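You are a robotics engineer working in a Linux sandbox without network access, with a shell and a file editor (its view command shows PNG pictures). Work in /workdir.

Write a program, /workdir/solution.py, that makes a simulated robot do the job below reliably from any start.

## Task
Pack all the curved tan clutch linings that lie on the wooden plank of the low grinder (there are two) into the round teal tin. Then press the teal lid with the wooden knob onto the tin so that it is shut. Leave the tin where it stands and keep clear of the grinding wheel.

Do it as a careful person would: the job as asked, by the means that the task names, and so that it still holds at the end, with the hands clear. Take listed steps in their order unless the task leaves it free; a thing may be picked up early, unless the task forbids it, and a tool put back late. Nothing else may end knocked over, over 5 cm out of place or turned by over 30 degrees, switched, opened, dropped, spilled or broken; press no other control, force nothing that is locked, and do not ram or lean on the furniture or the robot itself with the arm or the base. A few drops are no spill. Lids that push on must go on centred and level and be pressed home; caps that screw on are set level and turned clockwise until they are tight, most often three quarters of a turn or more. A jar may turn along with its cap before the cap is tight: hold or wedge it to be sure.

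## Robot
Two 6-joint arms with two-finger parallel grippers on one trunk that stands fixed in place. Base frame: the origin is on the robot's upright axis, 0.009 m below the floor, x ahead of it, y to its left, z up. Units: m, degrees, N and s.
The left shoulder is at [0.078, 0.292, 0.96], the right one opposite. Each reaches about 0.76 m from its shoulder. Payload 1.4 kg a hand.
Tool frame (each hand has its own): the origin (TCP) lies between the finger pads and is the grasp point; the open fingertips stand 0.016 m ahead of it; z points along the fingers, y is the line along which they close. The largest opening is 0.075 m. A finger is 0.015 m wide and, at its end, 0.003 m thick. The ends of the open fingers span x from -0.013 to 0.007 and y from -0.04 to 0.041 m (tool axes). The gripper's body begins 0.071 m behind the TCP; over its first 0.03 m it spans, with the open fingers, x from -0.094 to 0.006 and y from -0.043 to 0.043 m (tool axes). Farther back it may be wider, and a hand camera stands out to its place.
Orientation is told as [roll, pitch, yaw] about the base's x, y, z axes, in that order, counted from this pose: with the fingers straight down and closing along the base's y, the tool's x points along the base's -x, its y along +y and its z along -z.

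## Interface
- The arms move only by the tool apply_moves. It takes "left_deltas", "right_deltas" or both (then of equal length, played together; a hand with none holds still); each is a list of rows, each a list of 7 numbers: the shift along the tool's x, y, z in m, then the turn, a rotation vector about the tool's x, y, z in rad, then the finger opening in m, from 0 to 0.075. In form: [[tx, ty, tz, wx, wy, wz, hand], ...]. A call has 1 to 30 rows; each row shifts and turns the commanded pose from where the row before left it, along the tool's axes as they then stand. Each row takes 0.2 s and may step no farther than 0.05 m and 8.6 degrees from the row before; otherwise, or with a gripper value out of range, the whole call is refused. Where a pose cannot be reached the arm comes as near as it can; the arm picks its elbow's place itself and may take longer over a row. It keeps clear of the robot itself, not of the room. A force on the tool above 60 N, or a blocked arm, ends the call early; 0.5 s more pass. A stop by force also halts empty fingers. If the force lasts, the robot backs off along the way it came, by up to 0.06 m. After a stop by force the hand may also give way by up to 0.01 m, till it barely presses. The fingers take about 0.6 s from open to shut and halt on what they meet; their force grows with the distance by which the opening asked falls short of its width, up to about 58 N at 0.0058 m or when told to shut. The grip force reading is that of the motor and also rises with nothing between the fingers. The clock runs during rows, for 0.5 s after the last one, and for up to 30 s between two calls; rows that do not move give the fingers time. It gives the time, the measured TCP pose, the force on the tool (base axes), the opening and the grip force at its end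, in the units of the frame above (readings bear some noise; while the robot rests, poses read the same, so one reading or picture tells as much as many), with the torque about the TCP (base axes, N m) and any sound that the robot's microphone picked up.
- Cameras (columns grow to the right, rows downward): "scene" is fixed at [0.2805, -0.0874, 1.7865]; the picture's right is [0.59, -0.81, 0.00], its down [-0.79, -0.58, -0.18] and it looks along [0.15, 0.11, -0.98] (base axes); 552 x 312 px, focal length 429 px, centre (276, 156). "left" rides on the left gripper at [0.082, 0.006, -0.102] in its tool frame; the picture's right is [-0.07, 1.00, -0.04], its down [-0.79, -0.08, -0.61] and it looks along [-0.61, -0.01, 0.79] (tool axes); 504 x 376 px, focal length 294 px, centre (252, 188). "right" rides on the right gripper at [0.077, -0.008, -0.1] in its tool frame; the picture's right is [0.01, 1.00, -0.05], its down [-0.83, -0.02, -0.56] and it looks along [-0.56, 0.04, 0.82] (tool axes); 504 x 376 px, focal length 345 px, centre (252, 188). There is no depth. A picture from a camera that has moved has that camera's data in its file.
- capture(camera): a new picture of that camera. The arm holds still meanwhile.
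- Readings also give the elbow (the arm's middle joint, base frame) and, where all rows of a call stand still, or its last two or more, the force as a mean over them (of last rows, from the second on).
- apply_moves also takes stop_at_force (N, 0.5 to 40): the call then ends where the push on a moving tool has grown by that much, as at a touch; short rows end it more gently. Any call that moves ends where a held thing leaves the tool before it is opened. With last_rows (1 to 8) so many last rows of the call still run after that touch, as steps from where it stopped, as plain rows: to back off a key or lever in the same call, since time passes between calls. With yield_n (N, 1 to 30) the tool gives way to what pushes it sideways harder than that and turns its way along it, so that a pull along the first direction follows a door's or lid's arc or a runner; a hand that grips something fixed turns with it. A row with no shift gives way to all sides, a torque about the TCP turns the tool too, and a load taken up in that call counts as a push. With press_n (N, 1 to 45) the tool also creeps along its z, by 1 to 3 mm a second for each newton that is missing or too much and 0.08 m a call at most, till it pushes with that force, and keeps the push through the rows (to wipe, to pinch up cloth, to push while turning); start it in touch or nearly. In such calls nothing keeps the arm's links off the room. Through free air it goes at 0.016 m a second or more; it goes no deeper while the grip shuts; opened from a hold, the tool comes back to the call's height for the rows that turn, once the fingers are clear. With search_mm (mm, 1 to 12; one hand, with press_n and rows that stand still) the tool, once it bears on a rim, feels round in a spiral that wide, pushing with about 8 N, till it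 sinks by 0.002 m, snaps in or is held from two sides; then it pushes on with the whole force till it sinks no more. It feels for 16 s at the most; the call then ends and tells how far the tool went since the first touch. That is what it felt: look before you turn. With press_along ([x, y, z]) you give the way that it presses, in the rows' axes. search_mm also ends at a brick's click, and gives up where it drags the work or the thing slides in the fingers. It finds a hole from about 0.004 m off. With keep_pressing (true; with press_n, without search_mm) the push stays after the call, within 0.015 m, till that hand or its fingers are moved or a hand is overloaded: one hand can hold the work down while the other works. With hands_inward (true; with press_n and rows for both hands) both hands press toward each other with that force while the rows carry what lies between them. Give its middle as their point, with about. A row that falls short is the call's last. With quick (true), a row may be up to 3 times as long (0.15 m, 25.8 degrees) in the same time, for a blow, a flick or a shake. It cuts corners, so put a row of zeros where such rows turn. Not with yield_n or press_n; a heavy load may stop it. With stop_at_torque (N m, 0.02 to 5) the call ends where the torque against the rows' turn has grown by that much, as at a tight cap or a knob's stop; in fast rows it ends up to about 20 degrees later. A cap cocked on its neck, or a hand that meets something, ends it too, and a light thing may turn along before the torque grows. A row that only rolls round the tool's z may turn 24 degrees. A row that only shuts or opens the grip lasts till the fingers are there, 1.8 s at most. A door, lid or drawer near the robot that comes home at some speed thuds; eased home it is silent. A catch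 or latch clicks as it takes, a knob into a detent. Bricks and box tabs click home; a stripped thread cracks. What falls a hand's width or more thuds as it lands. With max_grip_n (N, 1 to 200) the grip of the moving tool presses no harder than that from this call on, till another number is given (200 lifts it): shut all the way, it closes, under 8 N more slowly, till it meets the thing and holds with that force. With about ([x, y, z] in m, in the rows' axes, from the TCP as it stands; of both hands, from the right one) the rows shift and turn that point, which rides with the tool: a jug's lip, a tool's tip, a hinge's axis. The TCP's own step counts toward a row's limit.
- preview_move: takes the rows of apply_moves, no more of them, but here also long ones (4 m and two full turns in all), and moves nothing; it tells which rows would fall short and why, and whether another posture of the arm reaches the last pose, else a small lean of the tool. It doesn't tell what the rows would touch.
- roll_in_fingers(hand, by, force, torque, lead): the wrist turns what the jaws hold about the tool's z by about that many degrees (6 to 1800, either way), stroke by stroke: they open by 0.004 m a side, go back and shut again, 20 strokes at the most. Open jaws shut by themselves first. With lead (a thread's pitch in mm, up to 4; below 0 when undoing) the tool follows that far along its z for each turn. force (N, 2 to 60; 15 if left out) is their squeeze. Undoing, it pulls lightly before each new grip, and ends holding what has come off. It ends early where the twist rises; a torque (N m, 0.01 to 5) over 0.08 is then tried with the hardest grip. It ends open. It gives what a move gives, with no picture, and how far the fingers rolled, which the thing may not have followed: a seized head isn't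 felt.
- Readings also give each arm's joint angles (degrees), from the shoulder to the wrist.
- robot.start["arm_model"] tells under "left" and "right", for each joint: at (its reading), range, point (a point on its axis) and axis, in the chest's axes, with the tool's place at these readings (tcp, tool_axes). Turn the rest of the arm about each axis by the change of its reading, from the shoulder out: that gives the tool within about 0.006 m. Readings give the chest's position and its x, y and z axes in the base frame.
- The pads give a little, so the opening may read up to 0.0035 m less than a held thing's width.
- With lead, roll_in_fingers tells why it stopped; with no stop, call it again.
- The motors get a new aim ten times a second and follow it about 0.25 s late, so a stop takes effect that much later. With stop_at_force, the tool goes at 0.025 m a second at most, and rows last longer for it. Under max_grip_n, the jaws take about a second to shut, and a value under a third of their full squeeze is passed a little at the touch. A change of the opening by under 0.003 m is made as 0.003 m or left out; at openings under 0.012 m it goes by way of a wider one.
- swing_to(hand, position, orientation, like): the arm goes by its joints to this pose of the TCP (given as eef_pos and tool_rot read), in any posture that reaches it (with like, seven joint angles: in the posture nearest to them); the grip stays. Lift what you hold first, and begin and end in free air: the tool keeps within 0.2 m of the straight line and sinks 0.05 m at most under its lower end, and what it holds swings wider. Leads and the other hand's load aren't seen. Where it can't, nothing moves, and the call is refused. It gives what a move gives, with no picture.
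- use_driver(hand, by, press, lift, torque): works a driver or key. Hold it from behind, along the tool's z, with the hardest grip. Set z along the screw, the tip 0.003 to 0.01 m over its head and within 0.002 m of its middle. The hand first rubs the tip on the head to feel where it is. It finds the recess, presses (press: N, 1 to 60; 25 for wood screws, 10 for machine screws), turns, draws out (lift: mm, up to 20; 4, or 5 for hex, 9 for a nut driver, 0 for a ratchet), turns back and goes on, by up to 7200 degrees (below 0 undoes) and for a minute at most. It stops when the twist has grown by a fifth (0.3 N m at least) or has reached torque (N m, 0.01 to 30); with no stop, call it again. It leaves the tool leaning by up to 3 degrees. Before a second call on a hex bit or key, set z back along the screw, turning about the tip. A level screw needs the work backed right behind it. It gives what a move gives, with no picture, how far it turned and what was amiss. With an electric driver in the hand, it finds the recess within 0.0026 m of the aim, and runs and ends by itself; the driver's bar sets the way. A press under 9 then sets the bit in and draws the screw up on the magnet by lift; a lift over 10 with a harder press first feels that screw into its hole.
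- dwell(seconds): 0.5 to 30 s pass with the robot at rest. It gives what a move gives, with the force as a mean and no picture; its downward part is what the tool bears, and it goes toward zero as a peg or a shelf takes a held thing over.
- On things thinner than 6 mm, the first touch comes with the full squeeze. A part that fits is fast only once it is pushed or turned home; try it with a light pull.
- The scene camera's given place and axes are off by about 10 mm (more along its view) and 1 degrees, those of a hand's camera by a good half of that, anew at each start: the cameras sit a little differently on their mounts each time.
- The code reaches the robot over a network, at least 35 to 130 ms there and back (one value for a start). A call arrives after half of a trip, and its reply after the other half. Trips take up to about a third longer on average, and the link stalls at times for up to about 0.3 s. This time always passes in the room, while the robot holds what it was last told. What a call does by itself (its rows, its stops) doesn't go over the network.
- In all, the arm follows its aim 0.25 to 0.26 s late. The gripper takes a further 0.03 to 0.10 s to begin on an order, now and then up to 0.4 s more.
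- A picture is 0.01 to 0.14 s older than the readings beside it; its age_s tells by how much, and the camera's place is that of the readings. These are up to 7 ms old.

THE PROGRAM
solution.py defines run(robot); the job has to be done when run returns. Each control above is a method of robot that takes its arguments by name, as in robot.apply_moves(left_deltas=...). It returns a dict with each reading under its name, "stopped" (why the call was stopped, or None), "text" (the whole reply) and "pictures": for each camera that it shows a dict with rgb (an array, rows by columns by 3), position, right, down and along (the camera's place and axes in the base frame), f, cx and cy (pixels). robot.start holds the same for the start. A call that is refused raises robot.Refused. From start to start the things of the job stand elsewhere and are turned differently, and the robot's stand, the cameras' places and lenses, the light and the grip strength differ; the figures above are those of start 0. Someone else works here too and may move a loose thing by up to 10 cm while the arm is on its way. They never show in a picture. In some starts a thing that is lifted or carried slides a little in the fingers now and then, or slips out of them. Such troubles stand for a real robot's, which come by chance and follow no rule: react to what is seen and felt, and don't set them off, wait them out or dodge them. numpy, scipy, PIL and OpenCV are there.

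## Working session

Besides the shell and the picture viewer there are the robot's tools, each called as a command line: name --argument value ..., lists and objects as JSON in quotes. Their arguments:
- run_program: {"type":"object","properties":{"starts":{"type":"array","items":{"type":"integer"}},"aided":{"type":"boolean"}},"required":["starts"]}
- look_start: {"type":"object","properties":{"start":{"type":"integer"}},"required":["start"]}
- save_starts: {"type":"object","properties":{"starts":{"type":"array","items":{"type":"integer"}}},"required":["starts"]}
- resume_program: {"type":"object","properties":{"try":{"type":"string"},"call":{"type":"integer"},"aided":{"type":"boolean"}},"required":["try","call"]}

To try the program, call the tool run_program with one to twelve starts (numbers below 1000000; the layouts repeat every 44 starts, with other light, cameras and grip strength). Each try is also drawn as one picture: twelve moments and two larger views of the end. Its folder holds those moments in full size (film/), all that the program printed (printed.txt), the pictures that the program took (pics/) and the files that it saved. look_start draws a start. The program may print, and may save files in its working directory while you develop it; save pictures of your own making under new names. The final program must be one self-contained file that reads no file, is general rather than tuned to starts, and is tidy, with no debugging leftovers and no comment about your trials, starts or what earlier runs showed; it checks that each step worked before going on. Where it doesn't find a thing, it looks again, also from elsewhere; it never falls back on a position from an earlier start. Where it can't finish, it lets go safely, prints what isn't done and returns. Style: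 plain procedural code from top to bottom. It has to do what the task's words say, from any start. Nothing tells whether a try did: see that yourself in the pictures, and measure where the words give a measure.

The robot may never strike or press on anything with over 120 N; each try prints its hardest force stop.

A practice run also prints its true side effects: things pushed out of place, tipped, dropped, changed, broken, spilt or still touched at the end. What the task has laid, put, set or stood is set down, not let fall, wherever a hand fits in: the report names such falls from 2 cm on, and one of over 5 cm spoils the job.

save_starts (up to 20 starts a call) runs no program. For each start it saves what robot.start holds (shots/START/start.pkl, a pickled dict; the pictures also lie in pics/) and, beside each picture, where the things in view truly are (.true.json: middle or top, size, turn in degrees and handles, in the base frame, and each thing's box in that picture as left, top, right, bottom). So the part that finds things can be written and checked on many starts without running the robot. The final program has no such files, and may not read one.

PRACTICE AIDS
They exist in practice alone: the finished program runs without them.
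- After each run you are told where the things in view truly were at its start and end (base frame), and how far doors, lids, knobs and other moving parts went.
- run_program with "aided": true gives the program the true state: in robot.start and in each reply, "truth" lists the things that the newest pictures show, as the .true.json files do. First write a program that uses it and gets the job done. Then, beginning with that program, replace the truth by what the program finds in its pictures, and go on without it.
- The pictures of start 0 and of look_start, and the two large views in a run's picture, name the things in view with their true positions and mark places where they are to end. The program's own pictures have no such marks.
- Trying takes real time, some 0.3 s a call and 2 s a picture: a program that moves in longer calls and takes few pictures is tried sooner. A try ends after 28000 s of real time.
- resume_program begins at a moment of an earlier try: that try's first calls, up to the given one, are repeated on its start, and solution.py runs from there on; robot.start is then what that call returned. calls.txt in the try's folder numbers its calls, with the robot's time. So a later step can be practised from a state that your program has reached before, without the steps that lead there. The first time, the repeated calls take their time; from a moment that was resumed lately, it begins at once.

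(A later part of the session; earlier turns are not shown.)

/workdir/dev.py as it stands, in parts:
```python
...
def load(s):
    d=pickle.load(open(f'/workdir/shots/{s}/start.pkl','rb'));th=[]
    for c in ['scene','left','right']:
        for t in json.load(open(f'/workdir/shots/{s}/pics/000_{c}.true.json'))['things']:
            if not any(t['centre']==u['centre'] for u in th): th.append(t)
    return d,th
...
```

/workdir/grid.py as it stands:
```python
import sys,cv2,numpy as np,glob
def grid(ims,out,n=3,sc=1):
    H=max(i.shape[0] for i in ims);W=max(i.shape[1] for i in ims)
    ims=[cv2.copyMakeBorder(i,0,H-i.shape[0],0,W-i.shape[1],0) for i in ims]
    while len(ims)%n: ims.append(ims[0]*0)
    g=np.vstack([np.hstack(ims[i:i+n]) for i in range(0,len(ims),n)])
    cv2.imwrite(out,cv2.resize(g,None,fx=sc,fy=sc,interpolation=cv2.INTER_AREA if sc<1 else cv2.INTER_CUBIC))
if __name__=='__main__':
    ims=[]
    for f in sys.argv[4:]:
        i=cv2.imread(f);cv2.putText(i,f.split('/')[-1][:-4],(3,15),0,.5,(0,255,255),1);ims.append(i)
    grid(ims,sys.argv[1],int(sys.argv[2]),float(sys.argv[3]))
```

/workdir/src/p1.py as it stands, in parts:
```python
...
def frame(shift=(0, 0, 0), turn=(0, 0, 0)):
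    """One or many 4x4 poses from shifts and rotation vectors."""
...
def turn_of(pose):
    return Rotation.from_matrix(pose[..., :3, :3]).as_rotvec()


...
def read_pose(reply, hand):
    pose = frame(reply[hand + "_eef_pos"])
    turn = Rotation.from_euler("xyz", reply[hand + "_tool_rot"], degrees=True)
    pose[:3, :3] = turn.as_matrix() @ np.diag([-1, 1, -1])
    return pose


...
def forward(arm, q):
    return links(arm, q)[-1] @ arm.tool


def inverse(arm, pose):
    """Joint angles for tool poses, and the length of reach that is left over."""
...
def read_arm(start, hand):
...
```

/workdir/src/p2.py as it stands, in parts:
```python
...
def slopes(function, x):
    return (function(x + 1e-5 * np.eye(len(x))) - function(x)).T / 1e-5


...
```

```bash
cd /workdir && cat > t10.py <<'E'
from dev import *
for run in sorted(glob.glob('runs/00[78]*')):
    L=pickle.load(open(run+'/log.pkl','rb'));st=L[0][2]
    for h in['left','right']:
        a=read_arm(st,h);T=a.command;E=[];Tq=[]
        for n,k,o in L:
            if h+'_deltas' in k:
                for row in k[h+'_deltas']: T=T@frame(row[:3],row[3:6])
                P=read_pose(o,h);q=inverse(a,P)[0];Jm=slopes(lambda q:np.concatenate([forward(a,q)[...,:3,3],turn_of(forward(a,q)@inv(P))],-1),q)
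                E.append(inverse(a,T)[0]-q);Tq.append(Jm.T@np.r_[o[h+'_wrist_force'],o[h+'_ft_torque']])
        E=np.array(E);Tq=np.array(Tq);r=[np.polyfit(E[:,j],Tq[:,j],1) for j in range(6)]
        print(run[-3:],h[0],' '.join(f"{r[j][0]:6.1f} {r[j][1]:5.2f} c{np.corrcoef(E[:,j],Tq[:,j])[0,1]:.2f} d{np.degrees(np.percentile(abs(E[:,j]),70)):.2f}|" for j in range(6)))
E
python3 t10.py; python3 grid.py view/a.png 3 1 shots/{0,1,2,3,4,5,6,7,8,9,10,11}/pics/000_scene.png
```

```text
t11 l  -56.5 -0.03 c-0.31 d0.25|   18.4  0.29 c0.27 d0.92|  -69.3  0.43 c-0.52 d0.66|   52.1  0.52 c0.33 d0.49|   24.3  0.09 c0.52 d0.43|   -8.9  0.04 c-0.37 d0.40|
t11 r   -3.2 -0.11 c-0.02 d0.23|  -13.1  0.21 c-0.26 d0.89| -112.5  0.33 c-0.72 d0.60|   52.7  0.45 c0.52 d0.59|  -12.5  0.07 c-0.22 d0.45|   -1.3 -0.03 c-0.07 d0.45|
t25 l  -43.7 -0.06 c-0.33 d0.29|    0.1  0.34 c0.00 d0.86| -100.8  0.10 c-0.67 d0.69|   83.3  0.36 c0.55 d0.60|   19.8  0.01 c0.51 d0.49|   -7.9  0.00 c-0.25 d0.47|
t25 r  -19.5 -0.12 c-0.12 d0.27|    9.6  0.45 c0.22 d0.82|  -61.5  0.53 c-0.49 d0.72|   48.6  0.60 c0.41 d0.76|  -23.4  0.01 c-0.44 d0.33|   -8.6  0.04 c-0.42 d0.40|
rt3 l  -75.8  0.12 c-0.36 d0.19|    5.7  0.20 c0.07 d0.90| -119.8 -0.27 c-0.68 d0.78|   79.7  0.49 c0.51 d0.54|   16.1  0.02 c0.51 d0.42|   -8.8  0.00 c-0.26 d0.31|
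rt3 r    2.0 -0.01 c0.01 d0.19|  -16.7  0.15 c-0.26 d0.76| -128.1  0.36 c-0.55 d0.39|   28.2  0.30 c0.21 d0.60|  -10.2 -0.01 c-0.20 d0.58|   -5.0 -0.02 c-0.25 d0.43|
rt1 l -103.2 -0.02 c-0.68 d0.28|    7.5  0.18 c0.12 d0.77| -108.3  0.09 c-0.71 d0.80|   41.3  0.40 c0.29 d0.61|   24.8 -0.05 c0.34 d0.35|   -5.0  0.01 c-0.26 d0.46|
rt1 r  -75.5 -0.27 c-0.64 d0.23|   -1.7  0.03 c-0.04 d0.80|  -84.1  0.03 c-0.47 d0.59|   13.2  0.29 c0.09 d0.48|   15.7 -0.01 c0.56 d0.40|  -11.1 -0.01 c-0.64 d0.41|
t18 l   49.7 -0.11 c0.44 d0.21|  -13.5  0.15 c-0.23 d0.98|  -18.5  0.12 c-0.18 d0.89|    9.1  0.17 c0.09 d0.67|   -4.4  0.07 c-0.16 d0.37|   -4.2 -0.03 c-0.20 d0.42|
t18 r  -41.4 -0.17 c-0.41 d0.31|   21.8  0.25 c0.37 d0.91| -118.6  0.22 c-0.72 d0.69|   80.1  0.56 c0.52 d0.69|   21.8  0.04 c0.64 d0.40|   -6.9 -0.02 c-0.25 d0.50|
t21 l  -27.6 -0.08 c-0.22 d0.18|  -11.3  0.30 c-0.20 d1.07|  -70.4  0.06 c-0.56 d0.71|   46.1  0.18 c0.33 d0.60|   14.9 -0.01 c0.44 d0.39|  -14.6 -0.01 c-0.55 d0.46|
t21 r   20.5 -0.06 c0.35 d0.27|  -31.5  0.05 c-0.44 d0.67| -107.2  0.40 c-0.63 d0.44|   11.9  0.16 c0.12 d0.53|   -5.0 -0.00 c-0.11 d0.42|   -5.3 -0.01 c-0.42 d0.46|
t22 l  -61.4  0.14 c-0.41 d0.21|  -20.8  0.21 c-0.27 d0.85|  -47.0  0.06 c-0.39 d0.71|   24.3  0.11 c0.15 d0.31|   21.7 -0.09 c0.58 d0.43|  -18.6 -0.00 c-0.62 d0.47|
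t22 r   20.5  0.07 c0.17 d0.23|    9.7  0.19 c0.16 d0.83| -125.5  0.22 c-0.75 d0.41|   44.5  0.41 c0.24 d0.35|   -1.9 -0.06 c-0.05 d0.39|   -3.3  0.02 c-0.22 d0.31|
t31 l  -45.3  0.05 c-0.38 d0.23|  -27.8  0.16 c-0.45 d0.91|  -84.6  0.02 c-0.56 d0.74|    8.6  0.41 c0.09 d0.72|    9.9 -0.09 c0.24 d0.44|   -6.4  0.06 c-0.35 d0.42|
t31 r    6.2  0.01 c0.06 d0.26|  -32.0  0.12 c-0.66 d0.78|  -75.4 -0.14 c-0.58 d0.43|   -9.7 -0.14 c-0.13 d0.47|  -11.9 -0.01 c-0.31 d0.47|   -6.7  0.01 c-0.70 d0.34|
t40 l  -36.6  0.03 c-0.44 d0.31|   -8.7  0.17 c-0.23 d0.90|  -48.3 -0.12 c-0.39 d0.68|   43.2  0.03 c0.40 d0.68|    6.2  0.04 c0.13 d0.43|   -8.1  0.02 c-0.48 d0.46|
t40 r  -85.2 -0.15 c-0.53 d0.23|  -13.0  0.30 c-0.30 d0.88| -131.6  0.76 c-0.54 d0.36|   17.7  0.34 c0.17 d0.72|   21.7  0.02 c0.60 d0.45|    8.5 -0.03 c0.32 d0.35|
```

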